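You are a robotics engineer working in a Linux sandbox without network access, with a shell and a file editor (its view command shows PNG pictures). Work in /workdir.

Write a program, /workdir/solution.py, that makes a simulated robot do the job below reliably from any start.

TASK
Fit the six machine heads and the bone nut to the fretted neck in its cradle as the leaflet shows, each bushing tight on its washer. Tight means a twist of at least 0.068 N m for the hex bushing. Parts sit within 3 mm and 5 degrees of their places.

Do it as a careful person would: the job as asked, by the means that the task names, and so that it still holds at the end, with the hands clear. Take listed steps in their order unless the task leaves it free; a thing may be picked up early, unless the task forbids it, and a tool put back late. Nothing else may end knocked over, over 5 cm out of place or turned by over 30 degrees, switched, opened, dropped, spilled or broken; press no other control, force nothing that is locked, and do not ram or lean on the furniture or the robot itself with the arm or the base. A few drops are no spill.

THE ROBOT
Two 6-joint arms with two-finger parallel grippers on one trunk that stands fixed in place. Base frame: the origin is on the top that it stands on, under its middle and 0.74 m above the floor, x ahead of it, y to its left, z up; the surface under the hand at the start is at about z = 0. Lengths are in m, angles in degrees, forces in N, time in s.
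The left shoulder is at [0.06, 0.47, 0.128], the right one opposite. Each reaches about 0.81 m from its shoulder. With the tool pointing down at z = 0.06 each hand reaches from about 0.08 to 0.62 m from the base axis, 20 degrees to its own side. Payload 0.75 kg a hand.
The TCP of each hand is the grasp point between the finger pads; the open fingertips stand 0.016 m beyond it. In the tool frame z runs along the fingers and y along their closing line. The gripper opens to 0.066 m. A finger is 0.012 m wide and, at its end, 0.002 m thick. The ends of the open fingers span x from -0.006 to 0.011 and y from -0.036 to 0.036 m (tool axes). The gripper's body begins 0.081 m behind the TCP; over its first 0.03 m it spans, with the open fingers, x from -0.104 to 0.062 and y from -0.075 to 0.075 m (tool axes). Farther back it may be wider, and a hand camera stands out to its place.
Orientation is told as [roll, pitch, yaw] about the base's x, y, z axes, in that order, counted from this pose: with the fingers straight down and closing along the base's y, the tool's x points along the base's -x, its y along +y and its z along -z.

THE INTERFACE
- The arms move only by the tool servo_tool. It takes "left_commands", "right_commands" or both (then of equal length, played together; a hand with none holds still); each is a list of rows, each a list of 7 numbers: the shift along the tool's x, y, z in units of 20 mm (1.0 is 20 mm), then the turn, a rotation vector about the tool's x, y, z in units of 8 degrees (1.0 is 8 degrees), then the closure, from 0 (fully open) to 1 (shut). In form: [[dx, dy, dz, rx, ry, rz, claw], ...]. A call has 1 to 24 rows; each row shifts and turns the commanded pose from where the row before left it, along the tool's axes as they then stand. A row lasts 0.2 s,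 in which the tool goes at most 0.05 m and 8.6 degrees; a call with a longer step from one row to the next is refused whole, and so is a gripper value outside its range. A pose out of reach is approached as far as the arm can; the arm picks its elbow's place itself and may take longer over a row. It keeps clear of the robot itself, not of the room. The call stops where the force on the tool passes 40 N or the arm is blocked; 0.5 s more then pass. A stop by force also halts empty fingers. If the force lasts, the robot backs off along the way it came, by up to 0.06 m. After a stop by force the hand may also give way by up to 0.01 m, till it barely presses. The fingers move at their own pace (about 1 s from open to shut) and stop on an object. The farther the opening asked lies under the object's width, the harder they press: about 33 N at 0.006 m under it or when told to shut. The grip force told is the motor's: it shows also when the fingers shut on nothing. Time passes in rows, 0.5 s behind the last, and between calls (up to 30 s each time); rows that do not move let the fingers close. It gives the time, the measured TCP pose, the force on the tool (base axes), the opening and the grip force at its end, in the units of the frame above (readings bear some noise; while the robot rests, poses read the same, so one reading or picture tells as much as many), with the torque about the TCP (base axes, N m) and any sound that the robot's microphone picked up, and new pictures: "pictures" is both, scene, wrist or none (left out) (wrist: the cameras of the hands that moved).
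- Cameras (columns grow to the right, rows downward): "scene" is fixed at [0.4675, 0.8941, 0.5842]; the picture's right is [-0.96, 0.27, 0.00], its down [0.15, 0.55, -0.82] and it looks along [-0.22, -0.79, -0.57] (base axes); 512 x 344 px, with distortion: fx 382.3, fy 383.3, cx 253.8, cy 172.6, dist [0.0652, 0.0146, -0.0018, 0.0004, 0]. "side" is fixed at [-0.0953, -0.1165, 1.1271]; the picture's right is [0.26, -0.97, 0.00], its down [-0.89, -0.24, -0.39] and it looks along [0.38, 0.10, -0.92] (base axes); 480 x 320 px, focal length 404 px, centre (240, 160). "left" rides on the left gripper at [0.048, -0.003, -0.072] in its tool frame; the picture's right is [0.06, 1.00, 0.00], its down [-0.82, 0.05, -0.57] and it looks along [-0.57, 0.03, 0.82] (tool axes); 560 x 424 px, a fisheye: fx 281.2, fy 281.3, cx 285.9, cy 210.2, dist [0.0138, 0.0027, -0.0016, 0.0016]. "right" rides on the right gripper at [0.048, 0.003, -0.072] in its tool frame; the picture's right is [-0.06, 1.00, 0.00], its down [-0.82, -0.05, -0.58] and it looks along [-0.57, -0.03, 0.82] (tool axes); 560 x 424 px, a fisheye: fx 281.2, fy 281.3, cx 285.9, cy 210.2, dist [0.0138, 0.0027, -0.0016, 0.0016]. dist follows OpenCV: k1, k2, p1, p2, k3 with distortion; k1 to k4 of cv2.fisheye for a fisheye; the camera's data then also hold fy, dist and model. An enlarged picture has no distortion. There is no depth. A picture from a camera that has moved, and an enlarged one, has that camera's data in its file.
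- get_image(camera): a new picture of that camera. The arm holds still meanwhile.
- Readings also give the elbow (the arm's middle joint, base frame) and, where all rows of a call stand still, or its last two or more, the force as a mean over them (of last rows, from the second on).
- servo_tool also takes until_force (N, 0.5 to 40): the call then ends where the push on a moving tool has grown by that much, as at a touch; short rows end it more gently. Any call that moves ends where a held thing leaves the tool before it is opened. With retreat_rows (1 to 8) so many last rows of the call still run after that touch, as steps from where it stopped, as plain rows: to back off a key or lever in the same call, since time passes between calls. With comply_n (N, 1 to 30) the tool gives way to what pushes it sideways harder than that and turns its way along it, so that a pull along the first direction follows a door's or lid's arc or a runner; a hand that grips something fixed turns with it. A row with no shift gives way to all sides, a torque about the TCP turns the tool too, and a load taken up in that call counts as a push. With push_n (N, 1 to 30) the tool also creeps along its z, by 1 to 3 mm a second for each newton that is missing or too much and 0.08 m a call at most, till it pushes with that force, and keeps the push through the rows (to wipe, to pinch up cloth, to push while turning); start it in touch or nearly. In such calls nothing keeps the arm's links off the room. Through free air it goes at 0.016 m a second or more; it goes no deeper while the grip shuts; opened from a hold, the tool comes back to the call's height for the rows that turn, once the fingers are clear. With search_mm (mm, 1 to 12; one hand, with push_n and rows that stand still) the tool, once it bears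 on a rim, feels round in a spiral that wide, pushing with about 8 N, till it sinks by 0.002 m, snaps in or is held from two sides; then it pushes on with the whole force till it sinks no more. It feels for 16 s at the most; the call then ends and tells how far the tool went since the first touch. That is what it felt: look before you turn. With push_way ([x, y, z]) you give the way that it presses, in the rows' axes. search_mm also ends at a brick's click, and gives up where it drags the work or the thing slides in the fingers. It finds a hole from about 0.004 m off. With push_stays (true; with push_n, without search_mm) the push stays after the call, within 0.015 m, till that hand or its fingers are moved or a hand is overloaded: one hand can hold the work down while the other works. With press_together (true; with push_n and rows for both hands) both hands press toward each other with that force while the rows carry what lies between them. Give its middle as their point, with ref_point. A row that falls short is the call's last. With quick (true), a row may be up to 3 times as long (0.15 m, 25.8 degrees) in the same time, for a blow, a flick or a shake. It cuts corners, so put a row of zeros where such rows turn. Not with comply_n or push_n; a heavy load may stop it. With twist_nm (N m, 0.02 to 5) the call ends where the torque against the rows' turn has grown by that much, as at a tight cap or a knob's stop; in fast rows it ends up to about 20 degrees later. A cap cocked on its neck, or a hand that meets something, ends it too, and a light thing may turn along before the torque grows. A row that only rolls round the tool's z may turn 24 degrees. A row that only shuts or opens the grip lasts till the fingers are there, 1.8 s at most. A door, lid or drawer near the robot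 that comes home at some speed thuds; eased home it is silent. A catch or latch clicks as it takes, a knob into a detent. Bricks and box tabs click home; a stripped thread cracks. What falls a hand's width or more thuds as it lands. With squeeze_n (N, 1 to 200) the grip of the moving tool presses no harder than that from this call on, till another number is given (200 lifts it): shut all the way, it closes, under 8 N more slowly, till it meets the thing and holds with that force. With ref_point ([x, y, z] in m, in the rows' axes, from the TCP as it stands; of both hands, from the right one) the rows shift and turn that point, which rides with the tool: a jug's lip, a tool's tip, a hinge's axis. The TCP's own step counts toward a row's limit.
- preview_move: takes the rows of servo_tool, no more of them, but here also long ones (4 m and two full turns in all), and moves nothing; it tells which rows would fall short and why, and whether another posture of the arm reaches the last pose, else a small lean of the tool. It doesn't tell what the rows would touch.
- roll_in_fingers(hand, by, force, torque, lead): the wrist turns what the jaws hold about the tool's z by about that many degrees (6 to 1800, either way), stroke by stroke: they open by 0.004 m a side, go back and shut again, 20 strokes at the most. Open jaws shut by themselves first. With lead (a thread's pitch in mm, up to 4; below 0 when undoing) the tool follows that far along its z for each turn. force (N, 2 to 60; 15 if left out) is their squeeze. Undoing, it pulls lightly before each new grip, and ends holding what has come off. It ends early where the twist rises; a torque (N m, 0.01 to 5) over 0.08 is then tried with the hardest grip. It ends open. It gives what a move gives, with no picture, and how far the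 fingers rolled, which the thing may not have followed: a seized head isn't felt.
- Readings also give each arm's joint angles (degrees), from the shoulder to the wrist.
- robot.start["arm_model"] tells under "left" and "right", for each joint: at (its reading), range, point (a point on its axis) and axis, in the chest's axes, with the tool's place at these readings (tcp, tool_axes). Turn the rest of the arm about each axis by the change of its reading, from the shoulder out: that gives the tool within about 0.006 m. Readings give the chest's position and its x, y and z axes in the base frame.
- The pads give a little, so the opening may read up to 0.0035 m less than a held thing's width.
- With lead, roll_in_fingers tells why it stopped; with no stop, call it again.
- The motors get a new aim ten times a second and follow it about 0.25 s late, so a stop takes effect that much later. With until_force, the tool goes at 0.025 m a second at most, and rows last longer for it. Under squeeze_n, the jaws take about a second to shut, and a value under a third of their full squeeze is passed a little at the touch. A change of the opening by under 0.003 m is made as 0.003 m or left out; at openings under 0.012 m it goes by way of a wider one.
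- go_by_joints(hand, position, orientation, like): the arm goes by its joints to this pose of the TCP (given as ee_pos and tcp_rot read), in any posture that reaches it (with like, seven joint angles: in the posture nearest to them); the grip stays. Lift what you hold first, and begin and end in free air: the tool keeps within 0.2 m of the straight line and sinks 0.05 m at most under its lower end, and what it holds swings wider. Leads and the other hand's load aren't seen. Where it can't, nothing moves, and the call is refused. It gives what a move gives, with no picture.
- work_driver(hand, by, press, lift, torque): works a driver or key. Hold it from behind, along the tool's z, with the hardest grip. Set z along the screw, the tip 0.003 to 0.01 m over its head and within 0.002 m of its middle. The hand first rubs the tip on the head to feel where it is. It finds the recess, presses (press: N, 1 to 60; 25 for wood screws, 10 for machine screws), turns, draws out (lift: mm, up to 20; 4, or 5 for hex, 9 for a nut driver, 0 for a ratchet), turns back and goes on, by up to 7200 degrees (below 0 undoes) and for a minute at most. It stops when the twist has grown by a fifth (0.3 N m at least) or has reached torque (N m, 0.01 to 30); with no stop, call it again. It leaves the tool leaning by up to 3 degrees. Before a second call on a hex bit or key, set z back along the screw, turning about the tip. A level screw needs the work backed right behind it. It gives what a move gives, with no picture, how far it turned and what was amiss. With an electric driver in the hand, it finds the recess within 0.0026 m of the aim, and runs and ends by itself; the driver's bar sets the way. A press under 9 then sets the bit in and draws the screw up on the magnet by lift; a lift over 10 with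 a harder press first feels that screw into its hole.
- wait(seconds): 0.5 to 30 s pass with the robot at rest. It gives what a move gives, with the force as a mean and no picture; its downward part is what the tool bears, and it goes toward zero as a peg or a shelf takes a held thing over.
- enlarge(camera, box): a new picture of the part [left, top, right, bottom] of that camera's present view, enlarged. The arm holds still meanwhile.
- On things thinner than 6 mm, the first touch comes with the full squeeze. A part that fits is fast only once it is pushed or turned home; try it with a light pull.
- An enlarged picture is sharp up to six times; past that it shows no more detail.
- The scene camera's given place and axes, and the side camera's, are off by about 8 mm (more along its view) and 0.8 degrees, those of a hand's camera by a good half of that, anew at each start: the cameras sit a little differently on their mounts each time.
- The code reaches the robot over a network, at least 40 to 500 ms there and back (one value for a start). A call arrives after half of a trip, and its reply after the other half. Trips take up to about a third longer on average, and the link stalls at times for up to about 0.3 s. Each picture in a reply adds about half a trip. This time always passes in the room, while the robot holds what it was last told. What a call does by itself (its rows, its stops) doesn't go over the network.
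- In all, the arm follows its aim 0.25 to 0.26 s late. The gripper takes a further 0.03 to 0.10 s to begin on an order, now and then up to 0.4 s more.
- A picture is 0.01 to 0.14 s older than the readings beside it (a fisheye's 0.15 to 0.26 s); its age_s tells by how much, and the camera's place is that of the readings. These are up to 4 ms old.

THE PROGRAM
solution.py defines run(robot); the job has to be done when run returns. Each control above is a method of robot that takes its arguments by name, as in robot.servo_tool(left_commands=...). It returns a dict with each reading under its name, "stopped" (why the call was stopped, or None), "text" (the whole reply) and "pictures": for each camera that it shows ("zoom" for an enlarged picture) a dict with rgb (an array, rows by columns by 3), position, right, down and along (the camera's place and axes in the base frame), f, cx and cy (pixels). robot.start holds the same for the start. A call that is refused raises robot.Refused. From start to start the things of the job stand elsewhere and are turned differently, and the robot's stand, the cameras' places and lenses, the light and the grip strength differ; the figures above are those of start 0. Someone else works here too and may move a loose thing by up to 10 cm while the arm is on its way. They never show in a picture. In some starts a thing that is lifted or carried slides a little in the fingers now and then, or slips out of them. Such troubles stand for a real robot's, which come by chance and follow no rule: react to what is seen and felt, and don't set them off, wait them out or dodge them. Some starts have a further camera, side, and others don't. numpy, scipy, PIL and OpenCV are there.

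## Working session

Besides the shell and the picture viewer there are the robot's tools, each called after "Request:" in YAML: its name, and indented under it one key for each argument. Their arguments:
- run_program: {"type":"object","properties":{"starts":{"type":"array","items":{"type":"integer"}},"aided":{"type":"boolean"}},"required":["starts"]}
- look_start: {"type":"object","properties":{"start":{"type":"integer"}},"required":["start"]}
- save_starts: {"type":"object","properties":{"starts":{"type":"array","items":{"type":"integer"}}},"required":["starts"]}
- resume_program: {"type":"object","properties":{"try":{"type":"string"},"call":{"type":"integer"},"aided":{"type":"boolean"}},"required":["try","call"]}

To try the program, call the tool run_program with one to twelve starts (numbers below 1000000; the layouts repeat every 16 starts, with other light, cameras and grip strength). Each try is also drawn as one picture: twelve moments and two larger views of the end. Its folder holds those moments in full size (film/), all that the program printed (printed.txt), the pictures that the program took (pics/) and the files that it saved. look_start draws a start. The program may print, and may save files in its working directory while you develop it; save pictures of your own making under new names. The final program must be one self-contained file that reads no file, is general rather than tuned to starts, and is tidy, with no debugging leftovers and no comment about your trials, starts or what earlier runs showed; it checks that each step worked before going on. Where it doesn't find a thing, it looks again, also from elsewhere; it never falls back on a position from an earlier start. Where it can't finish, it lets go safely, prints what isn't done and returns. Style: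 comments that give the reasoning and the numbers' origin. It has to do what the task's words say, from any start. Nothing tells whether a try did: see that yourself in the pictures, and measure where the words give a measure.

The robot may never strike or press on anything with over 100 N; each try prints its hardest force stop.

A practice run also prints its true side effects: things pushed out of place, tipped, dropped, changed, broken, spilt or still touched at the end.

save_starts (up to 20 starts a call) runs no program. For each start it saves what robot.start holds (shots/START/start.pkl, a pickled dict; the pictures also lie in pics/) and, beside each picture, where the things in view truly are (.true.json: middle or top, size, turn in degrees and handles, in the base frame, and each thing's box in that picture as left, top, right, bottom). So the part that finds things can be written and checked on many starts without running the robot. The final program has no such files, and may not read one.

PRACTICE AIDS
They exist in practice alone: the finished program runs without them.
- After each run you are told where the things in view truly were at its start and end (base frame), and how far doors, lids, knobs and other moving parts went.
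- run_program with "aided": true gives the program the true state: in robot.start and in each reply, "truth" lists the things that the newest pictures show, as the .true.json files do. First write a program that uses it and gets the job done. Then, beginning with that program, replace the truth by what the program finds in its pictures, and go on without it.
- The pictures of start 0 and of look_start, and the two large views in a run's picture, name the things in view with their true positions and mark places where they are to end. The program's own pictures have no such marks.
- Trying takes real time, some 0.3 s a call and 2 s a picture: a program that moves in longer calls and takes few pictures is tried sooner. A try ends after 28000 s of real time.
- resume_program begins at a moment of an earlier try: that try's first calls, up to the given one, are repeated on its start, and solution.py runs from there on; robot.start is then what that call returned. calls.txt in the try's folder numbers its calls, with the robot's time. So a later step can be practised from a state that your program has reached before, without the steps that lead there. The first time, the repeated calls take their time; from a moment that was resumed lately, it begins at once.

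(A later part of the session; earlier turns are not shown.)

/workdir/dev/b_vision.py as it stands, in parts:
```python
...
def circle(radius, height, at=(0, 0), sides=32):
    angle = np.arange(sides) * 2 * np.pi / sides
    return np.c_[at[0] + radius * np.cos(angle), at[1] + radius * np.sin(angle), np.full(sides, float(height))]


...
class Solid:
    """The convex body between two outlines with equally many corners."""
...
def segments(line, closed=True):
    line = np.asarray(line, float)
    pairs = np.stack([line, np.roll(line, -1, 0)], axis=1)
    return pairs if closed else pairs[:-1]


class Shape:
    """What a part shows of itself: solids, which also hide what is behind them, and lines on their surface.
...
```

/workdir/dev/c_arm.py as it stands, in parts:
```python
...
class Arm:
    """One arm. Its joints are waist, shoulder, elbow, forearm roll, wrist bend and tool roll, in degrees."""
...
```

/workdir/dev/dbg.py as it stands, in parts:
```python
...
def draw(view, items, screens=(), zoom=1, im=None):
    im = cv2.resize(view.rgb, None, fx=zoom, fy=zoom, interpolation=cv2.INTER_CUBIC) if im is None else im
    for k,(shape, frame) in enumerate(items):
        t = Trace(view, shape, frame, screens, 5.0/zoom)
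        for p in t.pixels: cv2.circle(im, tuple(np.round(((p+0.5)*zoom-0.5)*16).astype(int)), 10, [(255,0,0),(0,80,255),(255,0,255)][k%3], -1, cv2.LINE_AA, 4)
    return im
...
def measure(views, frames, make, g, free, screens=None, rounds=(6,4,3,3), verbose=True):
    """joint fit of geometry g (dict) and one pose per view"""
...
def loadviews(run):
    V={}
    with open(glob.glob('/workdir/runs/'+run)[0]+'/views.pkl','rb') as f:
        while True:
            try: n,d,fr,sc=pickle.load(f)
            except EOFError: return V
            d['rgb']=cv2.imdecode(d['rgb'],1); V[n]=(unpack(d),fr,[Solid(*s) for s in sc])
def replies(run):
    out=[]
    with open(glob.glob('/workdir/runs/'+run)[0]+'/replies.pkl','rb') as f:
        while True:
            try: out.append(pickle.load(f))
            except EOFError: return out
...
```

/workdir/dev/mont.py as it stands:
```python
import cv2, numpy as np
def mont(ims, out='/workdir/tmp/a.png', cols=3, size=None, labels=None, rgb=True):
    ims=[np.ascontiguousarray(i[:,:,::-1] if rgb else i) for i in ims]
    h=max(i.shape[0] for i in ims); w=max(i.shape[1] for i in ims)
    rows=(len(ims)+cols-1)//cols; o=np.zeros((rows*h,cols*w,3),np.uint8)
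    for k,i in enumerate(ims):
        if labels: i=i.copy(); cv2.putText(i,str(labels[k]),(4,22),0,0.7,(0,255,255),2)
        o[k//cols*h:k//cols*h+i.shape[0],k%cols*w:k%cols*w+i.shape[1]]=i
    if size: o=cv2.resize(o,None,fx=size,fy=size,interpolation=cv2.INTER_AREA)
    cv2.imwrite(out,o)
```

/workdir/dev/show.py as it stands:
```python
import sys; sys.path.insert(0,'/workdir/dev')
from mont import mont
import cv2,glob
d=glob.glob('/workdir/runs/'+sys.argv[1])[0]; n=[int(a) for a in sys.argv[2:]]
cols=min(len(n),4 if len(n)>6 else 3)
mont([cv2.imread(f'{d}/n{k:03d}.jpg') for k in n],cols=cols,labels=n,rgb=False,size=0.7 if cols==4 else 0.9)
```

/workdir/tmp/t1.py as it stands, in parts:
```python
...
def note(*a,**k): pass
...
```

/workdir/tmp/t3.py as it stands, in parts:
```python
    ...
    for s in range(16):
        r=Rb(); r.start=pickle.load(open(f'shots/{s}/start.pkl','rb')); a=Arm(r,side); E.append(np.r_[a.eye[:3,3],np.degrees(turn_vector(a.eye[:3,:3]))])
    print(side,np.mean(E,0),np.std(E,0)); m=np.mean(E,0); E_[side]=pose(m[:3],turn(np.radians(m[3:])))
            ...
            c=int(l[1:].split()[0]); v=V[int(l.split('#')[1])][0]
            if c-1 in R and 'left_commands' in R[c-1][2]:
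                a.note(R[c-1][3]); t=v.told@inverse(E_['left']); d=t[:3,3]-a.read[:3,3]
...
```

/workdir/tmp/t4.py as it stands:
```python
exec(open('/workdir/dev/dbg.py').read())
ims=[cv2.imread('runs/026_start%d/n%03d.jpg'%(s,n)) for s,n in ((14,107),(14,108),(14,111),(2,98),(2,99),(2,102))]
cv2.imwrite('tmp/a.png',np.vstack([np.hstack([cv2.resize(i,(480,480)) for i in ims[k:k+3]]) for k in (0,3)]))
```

View /workdir/tmp/a.png

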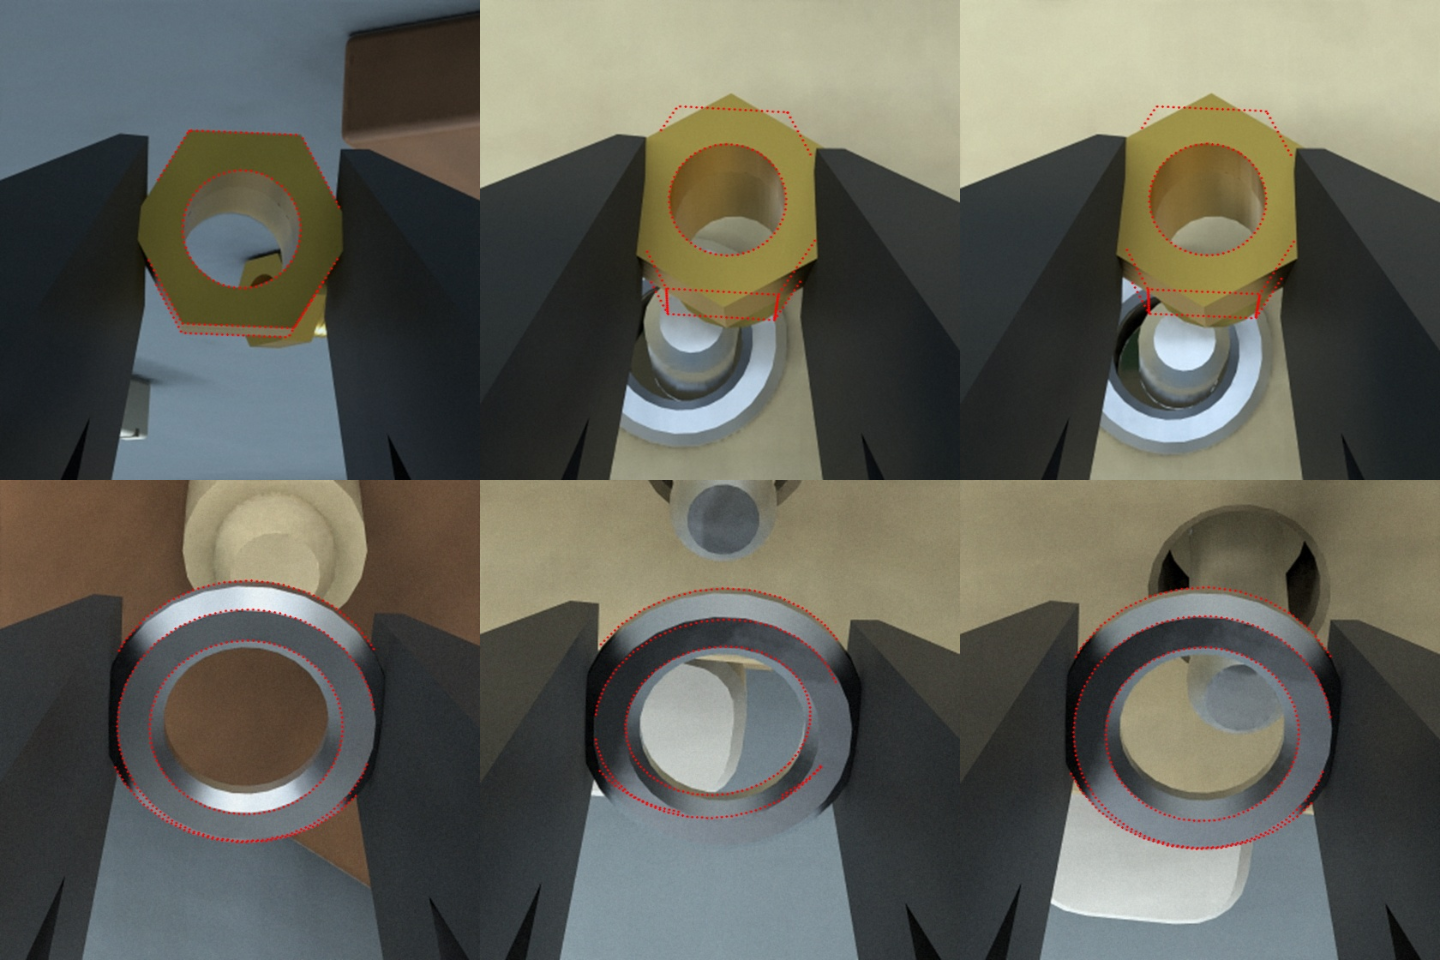

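```bash
cd /workdir; sed -n '/CHECKPOINT washers/,$p' runs/026_start5/log.txt | cut -c1-230 | grep -v 'twist' | head -90
```

```text
[326 417] CHECKPOINT washers
[326 417] plan bushing [519.    84.79   5.86] cost 3.18 direct 3.18 right grip 610
[329 429] see 0.96 231 moved [-0.23 -0.13 -2.67] [-0.41 -0.73 -0.04] sd [0.07 0.08 0.08] #105
[340 442] descend [1.1 0.3 6.5] [ 0.6 -2.6  2.4] [3.1 0.3 8.8] -> [ 1.38 -0.63 -0.23] 0.46
[341 443] gripped 10.40 24.00
[343 445] see 0.96 238 moved [-0.3   0.    0.44] [ 4.26  4.97 -0.64] sd [0.06 0.07 0.04] #106
[343 445] in hand [ 0.35  0.54 -0.54] [ 4.58  0.91 -4.91]
[346 454] see 0.93 237 moved [-0.05  0.03  0.07] [ 0.06 -0.13 -0.04] sd [0.04 0.02 0.09] #107
[346 454] in hand [ 0.41  0.57 -0.62] [ 4.52  0.82 -5.02]
[347 454] see 0.93 263 moved [-0.2   1.91  2.53] [-0.03  0.42  0.16] sd [0.1  0.07 0.17] #108
[356 465] descend [ 5.5 -2.8 -2.3] -> [ 0.32 -0.88  2.23] 0.48
[362 470] sink 10.45 [ 0.5 -0.9 12.3  0.   1.3] [ 0.3 -0.5  9.5  0.2  1.7] [ 0.3 -0.9  7.2  0.9  1.9] [1.  0.4 4.6 1.4 2.7] [1.4 0.5 4.4 4.1 5.6] [1.7 0.8 4.2 6.9 7.2]
[365 474] see 0.91 264 moved [-0.39  1.73  2.82] [0.4  0.14 0.42] sd [0.11 0.09 0.2 ] #109
[366 474] ON POST bushing 0.44 [-0.38  0.41 21.06] [-5.85 -2.43 10.95] #110
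[366 474] MISHAP a bushing does not show on its post
[367 476] plan bushing [282.44   7.35  66.04] cost 1.00 direct 1.00 left grip 0
[370 489] see 0.53 264 moved [4.68 4.25 3.97] [-1.    1.    1.91] sd [0.04 0.04 0.13] #111
[370 489] MISHAP a bushing is no longer where it was
[373 495] lookout #112
[375 499] lookout #113
[377 503] lookout #114
[379 506] lookout #115
[381 510] lookout #116
[383 515] lookout #117
[385 519] lookout #118
[387 522] lookout #119
[389 525] lookout #120
[392 531] lookout #121
[395 538] lookout #122
[397 542] lookout #123
[399 544] lookout #124
[399 544] plan bushing [596.54 168.13   5.66] cost 5.41 direct inf left grip 625
[401 556] see 0.95 301 moved [0.66 0.93 2.49] [0.54 1.16 0.38] sd [0.01 0.01 0.14] #125
[406 562] descend [2.1 1.1 7.8] [-1.3  1.9  1.7] [-0.7 -0.3  1.5] -> [-0.46  0.07  0.14] 0.26
[407 563] gripped 10.60 24.20
[409 564] see 0.84 318 moved [ 0.02 -0.05  0.64] [-1.23 -2.22  0.6 ] sd [0.01 0.02 0.08] #126
[409 564] in hand [ 0.43  0.26 -0.51] [-1.   -2.61  0.33]
[418 580] descend [-1.3  1.5  6.9] [-1.4  0.7  3.7] [ 0.1 -1.1  3.5] -> [0.5  0.3  0.79] 0.56
[420 582] plan bushing [330.7  330.65   4.94] cost 1.50 direct 1.50 left grip 613
[422 588] see 0.95 247 moved [ 0.24 -0.57  1.79] [-6.77  4.04 -0.48] sd [0.04 0.09 0.11] #127
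[429 596] descend [-0.4 -1.   6.9] [-0.5 -0.7  4. ] [-1.4 -0.   3.1] -> [ 0.55 -0.26  0.01] 0.57
[430 597] gripped 10.60 24.20
[432 599] see 0.97 234 moved [-0.02 -0.15 -0.08] [ 0.11  0.24 -0.43] sd [0.04 0.08 0.05] #128
[432 599] in hand [-0.14  0.01  0.19] [-0.37 -0.48 -0.4 ]
[435 609] see 0.97 233 moved [-0.01  0.    0.03] [ 0.06 -0.03  0.02] sd [0.05 0.03 0.09] #129
[435 609] in hand [-0.12  0.01  0.16] [-0.4  -0.53 -0.42]
[436 609] see 0.96 284 moved [0.03 0.79 0.35] [0.15 0.22 0.07] sd [0.07 0.07 0.12] #130
[441 615] descend [-0.3  0.5 -2.1] -> [-0.11 -0.55  6.08] 0.87
[447 620] sink 10.45 [-0.1 -0.8 15.9  0.   3.3] [-0.  -1.2 13.4  0.   1.7] [ 0.  -0.1 10.   0.   2.5] [-0.2  0.2  8.5  1.5  3.2] [-0.1  0.7  3.3  0.   1.3] [-0.1 -0.2 -0.1  0.   1.5]
[450 622] see 0.96 252 moved [0.03 0.76 0.38] [ 0.1   0.32 -0.01] sd [0.07 0.09 0.14] #131
[451 622] ON POST bushing 0.98 [-0.04  0.06 21.93] [-0.04 -0.44 -0.69] #132
[454 631] see 0.94 222 moved [-1.06  0.59  0.78] [ 0.21 -0.05  0.38] sd [0.07 0.06 0.2 ] #133
[455 631] ON POST bushing 0.97 [ 0.49  0.73 22.32] [-0.18  0.12 -1.31] #134
[464 643] descend [ 0.1 -0.4  4.2] [ 0.1 -0.4  4.2] [1.8 0.2 4. ] -> [ 0.69 -1.39  1.65] 0.85
[466 649] stroke 286.41 9.10 0.03 [ 1.1 -0.8  6.7] [ 0.18  0.08 -0.6 ] [-0.06 -0.06 -1.53]
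[474 663] stroke 299.37 9.30 0.02 [ 0.8 -3.3  0.2] [-0.28  0.74 -0.43] [ 0.3   0.38 -0.1 ]
[480 674] stroke 300.08 9.30 0.03 [-1.8  3.3  1.5] [ 0.33 -0.52  0.54] [ 1.04 -1.08 -0.18]
[484 683] stroke 299.53 9.30 0.06 [ 0.5 -1.6  1.2] [ 0.1  -0.91  0.37] [ 1.67 -1.2  -0.44]
[489 693] stroke 300.15 9.30 0.01 [-2.3  4.7  0.3] [ 0.53 -0.37 -0.72] [ 1.87 -0.57 -0.53]
[498 708] stroke 299.80 9.30 0.00 [-2.6  5.2 -0.6] [0.2  0.37 0.98] [ 1.04 -0.55  0.68]
[504 720] stroke 299.78 9.30 0.01 [ 0.5 -1.2  1. ] [ 0.07 -0.02  0.18] [ 0.82 -0.43 -0.63]
[509 728] STOPPED servo_tool stopped in row 4 (left hand): the torque grew by the amount asked; the commanded pose is now the measured one
[509 728] stroke 75.08 9.30 -0.06 [ 2.7 -4.6  0.5] [ 0.37 -0.07 -0.49] [-0.17  0.02 -0.55]
[525 742] see 0.96 204 moved [-0.68  1.54  0.5 ] [0.27 0.07 0.31] sd [0.06 0.06 0.18] #135
[526 742] ON POST bushing 0.95 [ 0.35  0.09 16.26] [-0.84 -0.54 26.03] #136
[526 742] CHECKPOINT bushings
[526 742] plan nut [480.61 117.18   8.49] cost 24.18 direct inf left grip 86
[528 749] see 0.99 205 moved [-0.48  0.04  1.81] [0.55 1.25 0.14] sd [0.05 0.04 0.14] #137
[539 762] descend [-1.1  0.1  4.8] [-0.4 -0.3  3.8] [-1.1  0.4  2.6] -> [-0.77  1.25 -1.1 ] 0.63
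[540 763] gripped 41.00 23.90
[542 765] see 0.95 181 moved [ 0.22  0.22 -0.43] [-0.97 -2.06  0.08] sd [0.13 0.22 0.36] #138
[542 765] in hand [-0.27 -1.14  0.63] [ 0.44  2.78 -0.1 ]
[547 774] descend [-0.7 -2.3  6.8] [-1.  -0.6  4.3] [-1.1 -0.6  4. ] -> [-1.79 -1.1   0.08] 1.00
[549 776] plan nut [327.97 330.06   9.95] cost 24.17 direct inf left grip 36
[551 782] see 0.97 193 moved [ 0.39 -0.09 -0.33] [-0.14 -0.2   0.56] sd [0.05 0.03 0.22] #139
[556 788] descend [-0.  -0.2  6.4] [-0.  -0.3  4.9] [-1.7  0.6  1.4] -> [-0.38 -0.38  0.5 ] 0.69
[557 790] gripped 41.00 24.00
[559 791] see 0.97 177 moved [ 0.15 -0.38 -1.39] [-7.76  0.06 -0.32] sd [0.92 0.08 0.47] #140
[559 791] in hand [ 0.18 -0.94 -1.84] [-0.39  7.49  0.23]
[565 798] descend [-2.1  2.1  6.3] [-0.5  0.3  4.6] [-1.3  0.9  2.8] -> [0.3  0.07 0.9 ] 0.13
[567 800] plan nut [330.45 330.76   9.95] cost 24.17 direct inf left grip 36
[569 802] see 0.98 201 moved [-0.18 -0.02 -0.22] [-0.11 -0.15  0.28] sd [0.04 0.02 0.2 ] #141
[573 807] descend [0.1 1.5 5.5] [ 0.5 -0.6  4.9] [-0.9  0.5  3.9] -> [-0.49 -0.38  0.69] 0.29
[574 808] gripped 41.00 24.10
[576 810] see 0.97 177 moved [ 0.14 -0.81 -1.45] [-7.74 -0.09  0.02] sd [0.77 0.07 0.48] #142
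[576 810] in hand [ 0.11 -0.55 -2.13] [0.23 7.77 0.27]
[582 816] descend [-0.8 -0.   6.3] [-1.2  0.3  4.7] [ 0.1 -0.6  3.3] -> [-1.15  0.29  0.28] 0.13
[584 818] plan nut [328.97 330.54   9.95] cost 24.17 direct inf left grip 36
[586 820] see 0.98 196 moved [-0.02  0.42 -0.3 ] [-0.09 -0.53  0.22] sd [0.05 0.03 0.22] #143
[591 826] descend [-0.8 -0.2  5.7] [-0.7  0.3  4.2] [-0.5 -0.5  3.5] -> [-0.42 -0.25  0.67] 0.45
```

```bash
cd /workdir; python3 dev/show.py 026_start5 107 110 132 136 137 140; grep -A12 'STOPPED' runs/026_start5/log.txt | grep twist | head -20; for s in 2 3; do sed -n '/CHECKPOINT washers/,$p' runs/026_start$s/log.txt | cut -c1-230 | grep -v ' see \|in hand'; done
```

```text
[510 728]   twist 0.05 9.10
[511 729]   twist 0.05 9.10
[512 730]   twist 0.08 9.10
[513 731]   twist 0.13 9.10
[514 732]   twist 0.13 9.10
[515 732]   twist 0.12 9.10
[516 734]   twist 0.13 9.30
[517 734]   twist 0.14 9.30
[518 735]   twist 0.10 9.30
[519 736]   twist 0.14 9.30
[520 737]   twist 0.15 9.30
[340 404] CHECKPOINT washers
[340 404] plan bushing [307.59 340.58   4.89] cost 1.50 direct 1.50 left grip 613
[348 420] descend [1.  0.8 8.2] [0.2 1.  4.9] [ 0.8 -1.4  2.6] -> [ 0.02 -0.45  0.48] 0.53
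[349 421] gripped 10.60 23.80
[360 437] descend [-1.1  0.4  0.4] [1.7 1.8 2. ] -> [-0.52  0.04  4.17] 1.11
[368 443] sink 10.45 [-0.4 -0.5 14.5  0.   1. ] [-0.2 -0.9 10.7  0.  -0.2] [-0.3 -0.5  8.7  1.   0.1] [-0.1 -0.3  5.8  1.   1.5] [-0.1  0.3  3.8  2.   0.7] [-0.2  0.3  2.1  3.3  2. ] [-0.3 -0.   0.9  4.7  3.4] [-0.4  0.5 -2.4  2.7
[372 446] ON POST bushing 0.97 [-0.16  0.53 19.72] [ 1.07 -0.1   5.9 ] #111
[376 454] ON POST bushing 0.98 [ 0.27  0.42 21.67] [-0.06 -0.02 65.11] #113
[384 464] descend [-1.   1.1  2.6] [ 0.2 -0.7  6.3] [ 0.3 -0.2  5.8] -> [ 0.06 -0.13 -0.41] 0.42
[386 469] stroke 294.12 9.30 0.01 [ 0.4 -1.   0.9] [-0.05 -0.25 -0.2 ] [ 0.53 -2.    2.89]
[394 482] stroke 299.45 9.30 -0.04 [ 1.8 -6.8 -0.6] [ 0.28  0.43 -0.11] [-0.36 -0.83  2.27]
[402 494] stroke 300.01 9.30 0.01 [-3.2  5.4  4. ] [-0.09 -0.46  0.12] [ 0.13 -1.08 -0.52]
[410 509] stroke 299.57 9.30 0.04 [-0.2  0.4  0.5] [-0.6  -0.78  0.36] [ 0.76 -1.4  -0.27]
[415 519] stroke 299.42 9.30 0.02 [ 0.8 -3.4  3.6] [0.55 0.65 0.03] [ 0.23 -0.75 -0.26]
[420 531] stroke 300.19 9.30 0.00 [  4.8 -10.7   0. ] [-0.23 -0.49  0.21] [ 0.68 -0.67  0.01]
[428 544] stroke 299.07 9.30 0.03 [-0.7 -0.2  1.2] [ 0.48 -0.18 -0.89] [ 0.62 -0.73 -0.91]
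[437 557] stroke 299.88 9.30 0.00 [-2.5  1.6 -0.8] [-0.4  -0.12  0.02] [ 1.06 -1.01  0.03]
[441 568] stroke 300.07 9.30 -0.02 [ 0.5 -3.3  4.7] [0.28 0.34 0.29] [-0.23 -0.23 -0.32]
[445 575] STOPPED servo_tool stopped in row 5 (left hand): the torque grew by the amount asked; the commanded pose is now the measured one
[445 575] stroke 93.88 9.30 -0.06 [-3.5  6.9 -0.8] [ 0.17  0.12 -0.59] [-0.7   0.02 -0.63]
[446 575]   twist 0.09 9.30
[447 576]   twist 0.12 9.30
[448 577]   twist 0.17 9.30
[449 578]   twist 0.09 9.30
[450 578]   twist 0.15 9.30
[451 579]   twist 0.17 9.30
[452 580]   twist 0.17 9.60
[457 585] ON POST bushing 0.91 [ 0.25 -0.08 16.1 ] [-0.78 -0.69 21.78] #115
[457 585] CHECKPOINT bushings
[457 585] plan nut [286.7  233.22  -1.5 ] cost 0.13 direct 0.13 left grip 3
[467 600] descend [-0.1  0.3  6.9] [-0.5 -0.4  3.4] [ 0.1 -0.9  2.6] -> [ 0.83 -0.03 -0.2 ] 0.58
[468 600] gripped 3.80 24.00
[476 609] descend [2.  1.1 0.4] [1.4 1.4 2.7] -> [ 0.99 -1.11  8.04] 0.82
[481 613] sink 4.05 [ 1.  -1.  10.9  0.   2.1] [ 1.1 -0.2  8.1  0.  -1.6] [ 1.4 -1.2  7.5  0.   2.6] [ 0.9 -0.4  3.9  0.  -1.3] [ 1.  -0.3  0.5  0.  -2.6]
[485 615] SEATED nut [1.97 0.23 2.13] [-2.2  -2.81  0.29]
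[493 626] descend [3.  1.7 8.3] [-1.8 -0.1  8.2] [-0.9 -2.3  6.9] -> [0.06 0.4  0.56] 0.37
[494 627] pressed [ 1.08 -1.45  1.14] [-0.6 -0.2 14.1]
[498 630] SEATED nut [ 1.21 -0.96 -0.83] [-1.8  -0.34  0.24]
[366 559] CHECKPOINT washers
[366 559] plan bushing [349.22 316.98   5.7 ] cost 2.52 direct 2.52 left grip 283
[373 575] descend [ 0.9 -1.1  6.8] [-0.4 -0.4  3.8] [ 2.  -1.5  3.3] -> [ 0.35 -0.09  0.4 ] 0.49
[374 577] gripped 10.40 33.00
[384 592] descend [-1.   0.1 -3.1] -> [ 0.18 -0.05  2.76] 0.70
[388 597] sink 10.45 [ 0.7  0.1 14.   0.   1.3] [ 0.6  0.5 11.4  0.3  0.7] [ 0.6  0.5 10.9  2.8  3.4] [ 1.1  0.4 10.7  5.7  5.8]
[395 606] descend [ 1.3 -0.6  6. ] [0.  2.3 2.7] -> [ 0.28 -0.65  6.85] 1.28
[402 613] sink 10.45 [ 0.3 -0.2 14.3  0.   1.2] [ 0.2 -0.1 11.   0.   1.4] [-0.  -0.   8.2  0.2  1.3] [-0.   0.   6.6  1.6  1.8] [-0.4  0.1  4.8  2.8  2.7] [-0.5 -0.2  2.7  3.7  2. ] [-0.2  0.7 -1.2  2.8  3.1]
[406 616] ON POST bushing 0.92 [-0.27  0.2  21.67] [-0.3   0.32  2.02] #111
[409 623] ON POST bushing 0.95 [ 0.31  0.68 22.25] [0.2  0.07 2.05] #113
[415 634] descend [-0.4 -0.8  8.1] [1.7 0.4 6.6] [1.2 0.6 0.1] -> [ 0.09 -0.27  0.08] 0.41
[417 640] stroke 296.32 9.00 0.02 [-0.2  0.9  1.2] [-0.17 -0.34 -0.04] [ 0.34 -1.87 -0.42]
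[426 658] stroke 299.25 9.00 0.00 [-0.5  0.6  3.1] [ 0.59 -0.2   1.21] [-0.03 -1.74  0.49]
[435 675] stroke 299.55 9.00 0.06 [ 0.4 -1.8  4.6] [-0.43 -0.24 -0.55] [ 0.4  -1.11 -1.16]
[444 691] stroke 300.53 9.00 -0.00 [ 2.4 -6.7  0.6] [ 0.27 -0.79  0.16] [ 0.29 -1.46 -0.12]
[453 706] stroke 299.60 9.00 0.02 [-0.5  0.2  0.9] [ 0.32 -0.18  0.8 ] [ 0.31 -1.03  0.8 ]
[462 724] stroke 299.42 9.00 0.06 [-1.5  2.4  3.7] [-0.18  0.39 -0.35] [-0.26 -0.53 -0.46]
[469 739] stroke 299.63 9.00 0.04 [ 0.1 -3.6  0. ] [ 0.52 -0.14  0.26] [-0.53 -0.23 -0.17]
[476 751] STOPPED servo_tool stopped in row 4 (left hand): the torque grew by the amount asked; the commanded pose is now the measured one
[476 751] stroke 75.83 9.00 -0.09 [ 0.7 -0.2  2.2] [ 0.4  -0.05 -0.17] [ 0.59 -1.18 -0.35]
[477 752]   twist 0.15 9.00
[478 753]   twist 0.13 9.00
[479 754]   twist 0.13 9.00
[480 755]   twist 0.10 9.00
[481 756]   twist 0.14 9.00
[482 758]   twist 0.11 9.00
[483 758]   twist 0.14 9.00
[484 760]   twist 0.15 9.00
[485 761]   twist 0.16 9.00
[490 766] ON POST bushing 0.91 [-0.11  0.07 16.54] [-0.56 -0.4  26.64] #115
[496 776] descend [-0.3 -0.3  4.3] [-0.3 -0.3  4.3] [-0.5 -0.7  3.6] -> [-0.73  0.11 -0.31] 0.15
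[498 779] STOPPED servo_tool stopped in row 2 (left hand): the torque grew by the amount asked; the commanded pose is now the measured one
[498 779] stroke 4.67 9.20 -0.06 [ 2.4 -4.   1. ] [ 0.14  0.46 -0.6 ] [ 0.1   0.08 -0.61]
[499 780]   twist 0.04 9.00
[500 781]   twist 0.16 9.00
[501 782]   twist 0.17 9.20
[502 783]   twist 0.19 9.20
[507 791] ON POST bushing 0.91 [ 0.03 -0.12 15.92] [-0.48 -0.57 14.76] #117
[507 791] CHECKPOINT bushings
[507 791] plan nut [449.74 129.94   0.65] cost 0.08 direct 0.08 left grip 3
[516 809] descend [-4.1 -1.6  3.5] [-1.2 -1.7  4.2] [-0.9 -0.7  3.4] -> [ 0.67 -0.25  0.33] 0.77
[517 810] gripped 3.80 33.20
[528 828] descend [0.1 0.9 0.9] [ 1.4 -0.2  4.8] -> [ 0.23 -0.7   3.88] 0.69
[533 834] sink 4.05 [ 0.4 -0.1  8.2  0.  -1.8] [ 0.1 -0.7  6.8  0.  -1.9] [0.9 0.2 1.7 0.  2. ] [ 0.4  0.4  1.   1.5 -0.9] [ 0.6  0.3  0.7  2.7 -1.4]
[537 837] SEATED nut [0.46 0.32 2.62] [ 2.81 -3.91  0.04]
[545 848] descend [ 1.9  0.6 10.1] [1.1 0.3 8.9] [0.4 1.4 4.8] -> [-0.74 -0.24 -0.17] 0.14
[546 850] pressed [-0.6  -1.22  2.  ] [ 1.7 -5.9 12.3]
[550 854] SEATED nut [1.92 0.48 3.63] [ 2.63 -3.09 -0.13]
```

View /workdir/tmp/a.png

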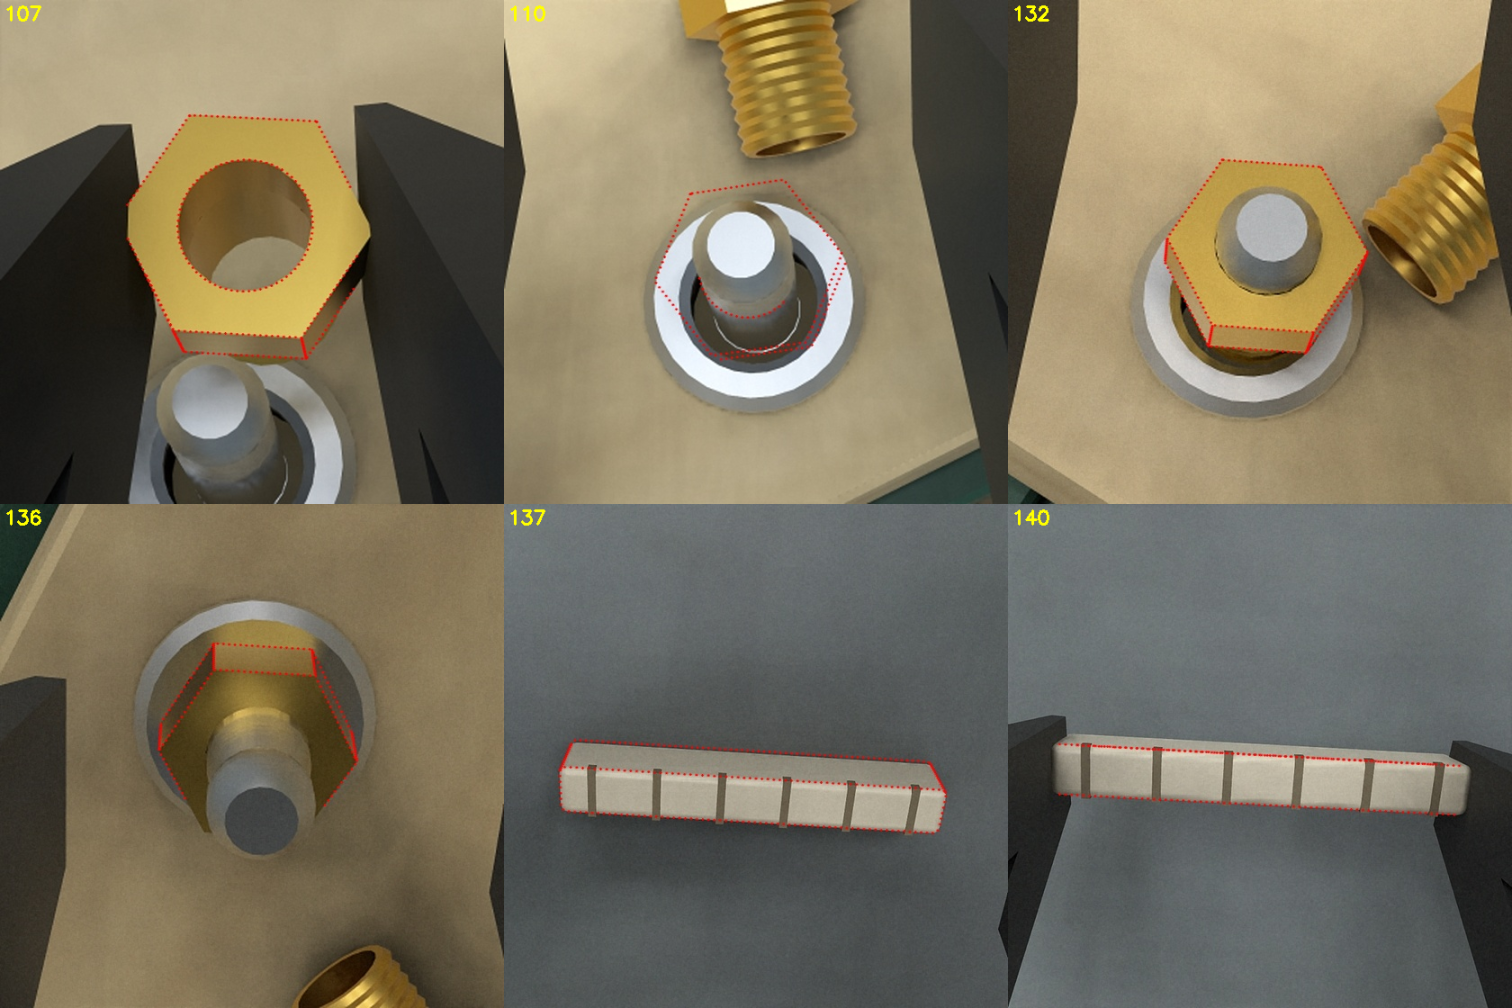

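```bash
cd /workdir; grep -h SOUND runs/026*/log.txt | cut -c1-200 | sed 's/^\[[0-9 ]*\]//' | sort | uniq -c | head; cat > tmp/t5.py <<'E'
exec(open('/workdir/dev/dbg.py').read())
class Rb: pass
def show(s,c0,c1,side):
    run='026_start%d'%s
    r=Rb(); r.start=pickle.load(open(f'shots/{s}/start.pkl','rb')); a=Arm(r,side); k_=0 if side=='left' else 1
    R=replies(run)
    for i,(c,name,k,rep,st) in enumerate(R):
        if c0<=c<=c1 and side+'_commands' in k:
            a.note(rep); nxt=R[i+1][4][k_]
            print(c,rep['t'],len(k[side+'_commands']),'q',a.joints[:5],'aim-q',(nxt[0]-a.joints)[:5],nxt[1][:5].astype(int),a.read[:3,3].round(1))
show(5,344,357,'right'); print(); show(5,433,441,'left'); print(); show(3,375,384,'left')
E
python3 tmp/t5.py
```

```text
344 450.6 24 q [ 62.51  23.98  83.66 -23.37  79.8 ] aim-q [-11.75  33.29 -45.34  25.94 -36.7 ] [ 1  1 -1 -1  1] [ 332.9 -114.1  104.2]
345 453.6 12 q [ 81.43  43.43  60.53 -43.01  89.75] aim-q [ 0.15  0.62 -0.43 -0.24  0.29] [ 1  1 -1 -1  1] [270.1  10.7  90.4]
348 455.3 3 q [ 81.11  43.58  60.8  -42.54  88.46] aim-q [ 0.72  0.24  0.57  0.51 -0.5 ] [ 0 -1  0  0  0] [272.   12.6  85.7]
349 456.5 3 q [ 81.11  43.56  61.05 -42.47  88.24] aim-q [ 1.14 -1.18 -0.02  0.25 -0.04] [ 0 -1  0  0  0] [271.8  12.4  84.4]
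350 457.7 3 q [ 82.76  43.04  60.98 -42.61  88.35] aim-q [-0.   -1.24  0.05  0.39 -0.16] [ 0 -1  0  0  0] [258.2  18.6  89.7]
351 458.9 3 q [ 81.9   42.68  61.37 -42.42  87.99] aim-q [ 0.09 -0.87 -0.34  0.2   0.2 ] [ 0 -1  0  0  0] [265.   15.5  90.4]
352 460.1 3 q [ 81.91  42.66  61.35 -42.41  88.03] aim-q [-0.06 -0.85 -0.32  0.2   0.17] [ 0 -1  0  0  0] [264.9  15.5  90.7]
353 461.3 3 q [ 81.93  42.51  61.26 -42.47  88.36] aim-q [-0.22 -0.71 -0.23  0.25 -0.16] [0 1 0 0 0] [264.8  14.9  92.8]
354 462.5 3 q [ 81.8   42.61  61.13 -42.45  87.93] aim-q [-0.23  0.52 -0.37  0.23  0.27] [0 1 0 0 0] [266.1  16.3  92.2]
355 463.7 3 q [ 81.82  42.62  61.4  -42.46  87.95] aim-q [-0.25  0.51 -0.45  0.24  0.25] [0 1 0 0 0] [265.8  15.3  90.9]
356 464.9 3 q [ 81.66  42.7   61.36 -42.36  88.16] aim-q [-0.16  0.42 -0.41  0.14  0.04] [0 1 0 0 0] [266.8  14.1  90.3]
357 465.7 1 q [ 81.63  42.75  61.34 -42.35  88.15] aim-q [-0.13  0.69 -0.38  0.13  0.05] [0 1 0 0 0] [267.   14.1  89.9]

433 604.5 24 q [-51.2   12.92  95.94  12.8   76.46] aim-q [ 47.06  -0.11  24.55 -48.38  -3.38] [-1  1 -1  1  1] [339.3 191.2 115.7]
434 608.8 18 q [-82.37  48.38  55.71  47.85  99.07] aim-q [-0.15  0.62 -0.43  0.24  0.29] [-1  1 -1  1  1] [270.2   1.6  88.7]
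437 610.5 3 q [-82.03  46.83  59.32  46.23  95.52] aim-q [-0.14 -1.01  0.43 -0.16 -0.29] [ 0 -1  0  0  0] [270.2   3.5  79.4]
438 611.3 1 q [-81.81  46.47  59.25  46.22  95.55] aim-q [-0.24 -1.11  0.15  0.04 -0.09] [ 0 -1  0  0  0] [272.    3.9  82.7]
439 612.5 3 q [-81.8   46.37  59.17  46.21  95.72] aim-q [-0.4  -1.15  0.23  0.05 -0.26] [ 0 -1  0  0  0] [272.    4.1  84.1]
440 613.8 3 q [-82.04  45.92  59.34  46.27  95.54] aim-q [-0.32 -0.7  -0.07 -0.01 -0.08] [0 1 0 0 0] [270.3   2.9  87.2]
441 614.6 1 q [-82.01  46.14  58.84  46.2   95.94] aim-q [-0.35  0.35  0.43  0.06 -0.48] [0 1 0 0 0] [270.3   2.7  87.6]

375 578.3 4 q [-26.97  28.1   93.56  -0.89  90.42] aim-q [ 0.09 -1.32 -0.43 -0.16  0.29] [ 0 -1 -1  0  1] [364.7 311.4  37.7]
377 583.7 19 q [-83.08  47.27  57.47  47.38  96.51] aim-q [-0.15  0.62 -0.43  0.24  0.29] [-1  1 -1  1  1] [264.6  -3.9  87. ]
380 586.6 3 q [-82.85  46.31  60.34  47.58  93.96] aim-q [ 0.32 -1.03  0.43  0.04 -0.29] [ 0 -1  0  0  0] [267.4  -1.9  81.1]
381 588.0 3 q [-82.22  45.56  60.57  47.36  93.78] aim-q [-0.34 -0.84 -0.15  0.07  0.12] [ 0 -1  0  0  0] [272.1   0.2  85.8]
382 589.5 3 q [-82.78  45.57  60.62  47.4   93.78] aim-q [-0.14 -0.84 -0.3   0.03  0.13] [ 0 -1  0  0  0] [267.6  -1.7  85.6]
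383 590.9 3 q [-82.65  45.33  60.98  47.4   93.47] aim-q [-0.2  -0.6  -0.66  0.03  0.43] [ 0 -1  0  0  0] [268.7  -1.1  85.9]
384 592.4 3 q [-82.64  45.36  60.62  47.32  93.69] aim-q [-0.2  -0.64 -0.42  0.11  0.22] [0 1 0 0 0] [268.6  -1.6  87.1]
```

```bash
cd /workdir; cat > tmp/t5.py <<'E'
exec(open('/workdir/dev/dbg.py').read())
class Rb: pass
out={j:[] for j in range(3)}
for s in (2,3,5,6,14,15):
    run='026_start%d'%s
    r=Rb(); r.start=pickle.load(open(f'shots/{s}/start.pkl','rb')); R=replies(run)
    for k_,side in enumerate(('left','right')):
        a=Arm(r,side); prev=None; ep={j:[] for j in range(3)}
        def flush(j):
            e=np.array(ep[j]); ep[j]=[]
            if len(e) and (e[:,0]>0).any() and (e[:,0]<0).any():
                out[j].append((s,k_,e[:,2].mean(),e[e[:,0]>0,1].mean(),e[e[:,0]<0,1].mean()))
        for i,(c,name,k,rep,st) in enumerate(R[:-1]):
            if side+'_commands' not in k: continue
            q0=a.joints; a.note(rep); rows=k[side+'_commands']; dq=a.joints-q0
            aim=R[i+1][4][k_][0]
            for j in range(3):
                if abs(dq[j])>2 or rep['stopped'] or 'push_n' in k: flush(j)
                if j==1 and abs(dq[j])>0.15 and len(rows)<=4 and abs(dq[j])<2 and not rep['stopped'] and 'push_n' not in k and np.sign(dq[j])==R[i+1][4][k_][1][1]:
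                    ep[j].append((dq[j],(aim-a.joints)[j],np.hypot(*(a.read[:2,3]-a.shoulder[:2]))))
o=np.array(out[1])
for lo,hi in ((0,250),(250,350),(350,450),(450,520),(520,700)):
    m=(o[:,2]>lo)&(o[:,2]<=hi); print(lo,hi,m.sum(),'down',o[m,3].mean().round(2),o[m,3].std().round(2),'up',o[m,4].mean().round(2),o[m,4].std().round(2),'band',(o[m,3]-o[m,4]).mean().round(2))
for s in (2,3,5,6,14,15):
    m=(o[:,0]==s)&(o[:,2]>400)&(o[:,1]==0); print(s,m.sum(),(o[m,3]-o[m,4]).mean().round(2),(o[m,3]-o[m,4]).std().round(2))
E
python3 tmp/t5.py
```

```text
0 250 2 down 0.68 0.07 up -0.27 0.06 band 0.95
250 350 5 down 0.57 0.3 up -0.68 0.35 band 1.25
350 450 17 down 0.58 0.12 up -1.08 0.3 band 1.65
450 520 33 down 0.63 0.29 up -1.06 0.24 band 1.69
520 700 13 down 0.28 0.71 up -1.24 0.3 band 1.52
2 13 1.46 0.51
3 11 1.71 0.21
5 12 1.69 0.14
6 6 1.61 0.2
14 9 1.67 0.18
15 4 1.63 0.12
```

```bash
cd /workdir; cat > tmp/t6.py <<'E'
exec(open('/workdir/dev/dbg.py').read())
views=[];frames=[];scr=[]
for s in (2,3,5,14):
    run='026_start%d'%s; V=loadviews(run); L=open('runs/%s/log.txt'%run).read().split('CHECKPOINT neck')[1].split('CHECKPOINT washers')[0].split('\n')
    for i,l in enumerate(L):
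        if '#' in l and ('in hand' in L[i+1] or 'ON POST' in l):
            v,fr,sc=V[int(l.split('#')[1])]; views.append(v); frames.append(fr[0]); scr.append(sc)
print(len(views))
def make(g):
    sh=Shape(blocks=[Solid(circle(7.4,0.1),circle(6.5,1.4))])
    sh.draw([segments(circle(r,h)) for r,h in ((7.5,g['h0']),(g['r1'],1.5),(g['r2'],1.5))])
    return sh
def make2(g):
    sh=Shape().draw([segments(circle(r,h)) for r,h in ((7.5,g['h0']),(g['r1'],1.5),(g['r2'],1.5),(g['r3'],g['h3']))]); return sh
g,fr=measure(views,frames,make2,dict(h0=0.3,r1=6.6,r2=4.95,r3=4.2,h3=0.7),['h0','r1','r2','r3','h3'],scr)
cv2.imwrite('tmp/a.png',np.vstack([np.hstack([cv2.resize(draw(views[k],[(make2(g),fr[k])],scr[k])[:,:,::-1],(480,480)) for k in ks]) for ks in ((0,1,2),(5,7,8))]))
E
python3 tmp/t6.py
```

```text
12
h0=0.31(0.00) r1=6.58(0.00) r2=4.96(0.00) r3=4.23(0.00) h3=0.77(0.00) rms 0.47
```

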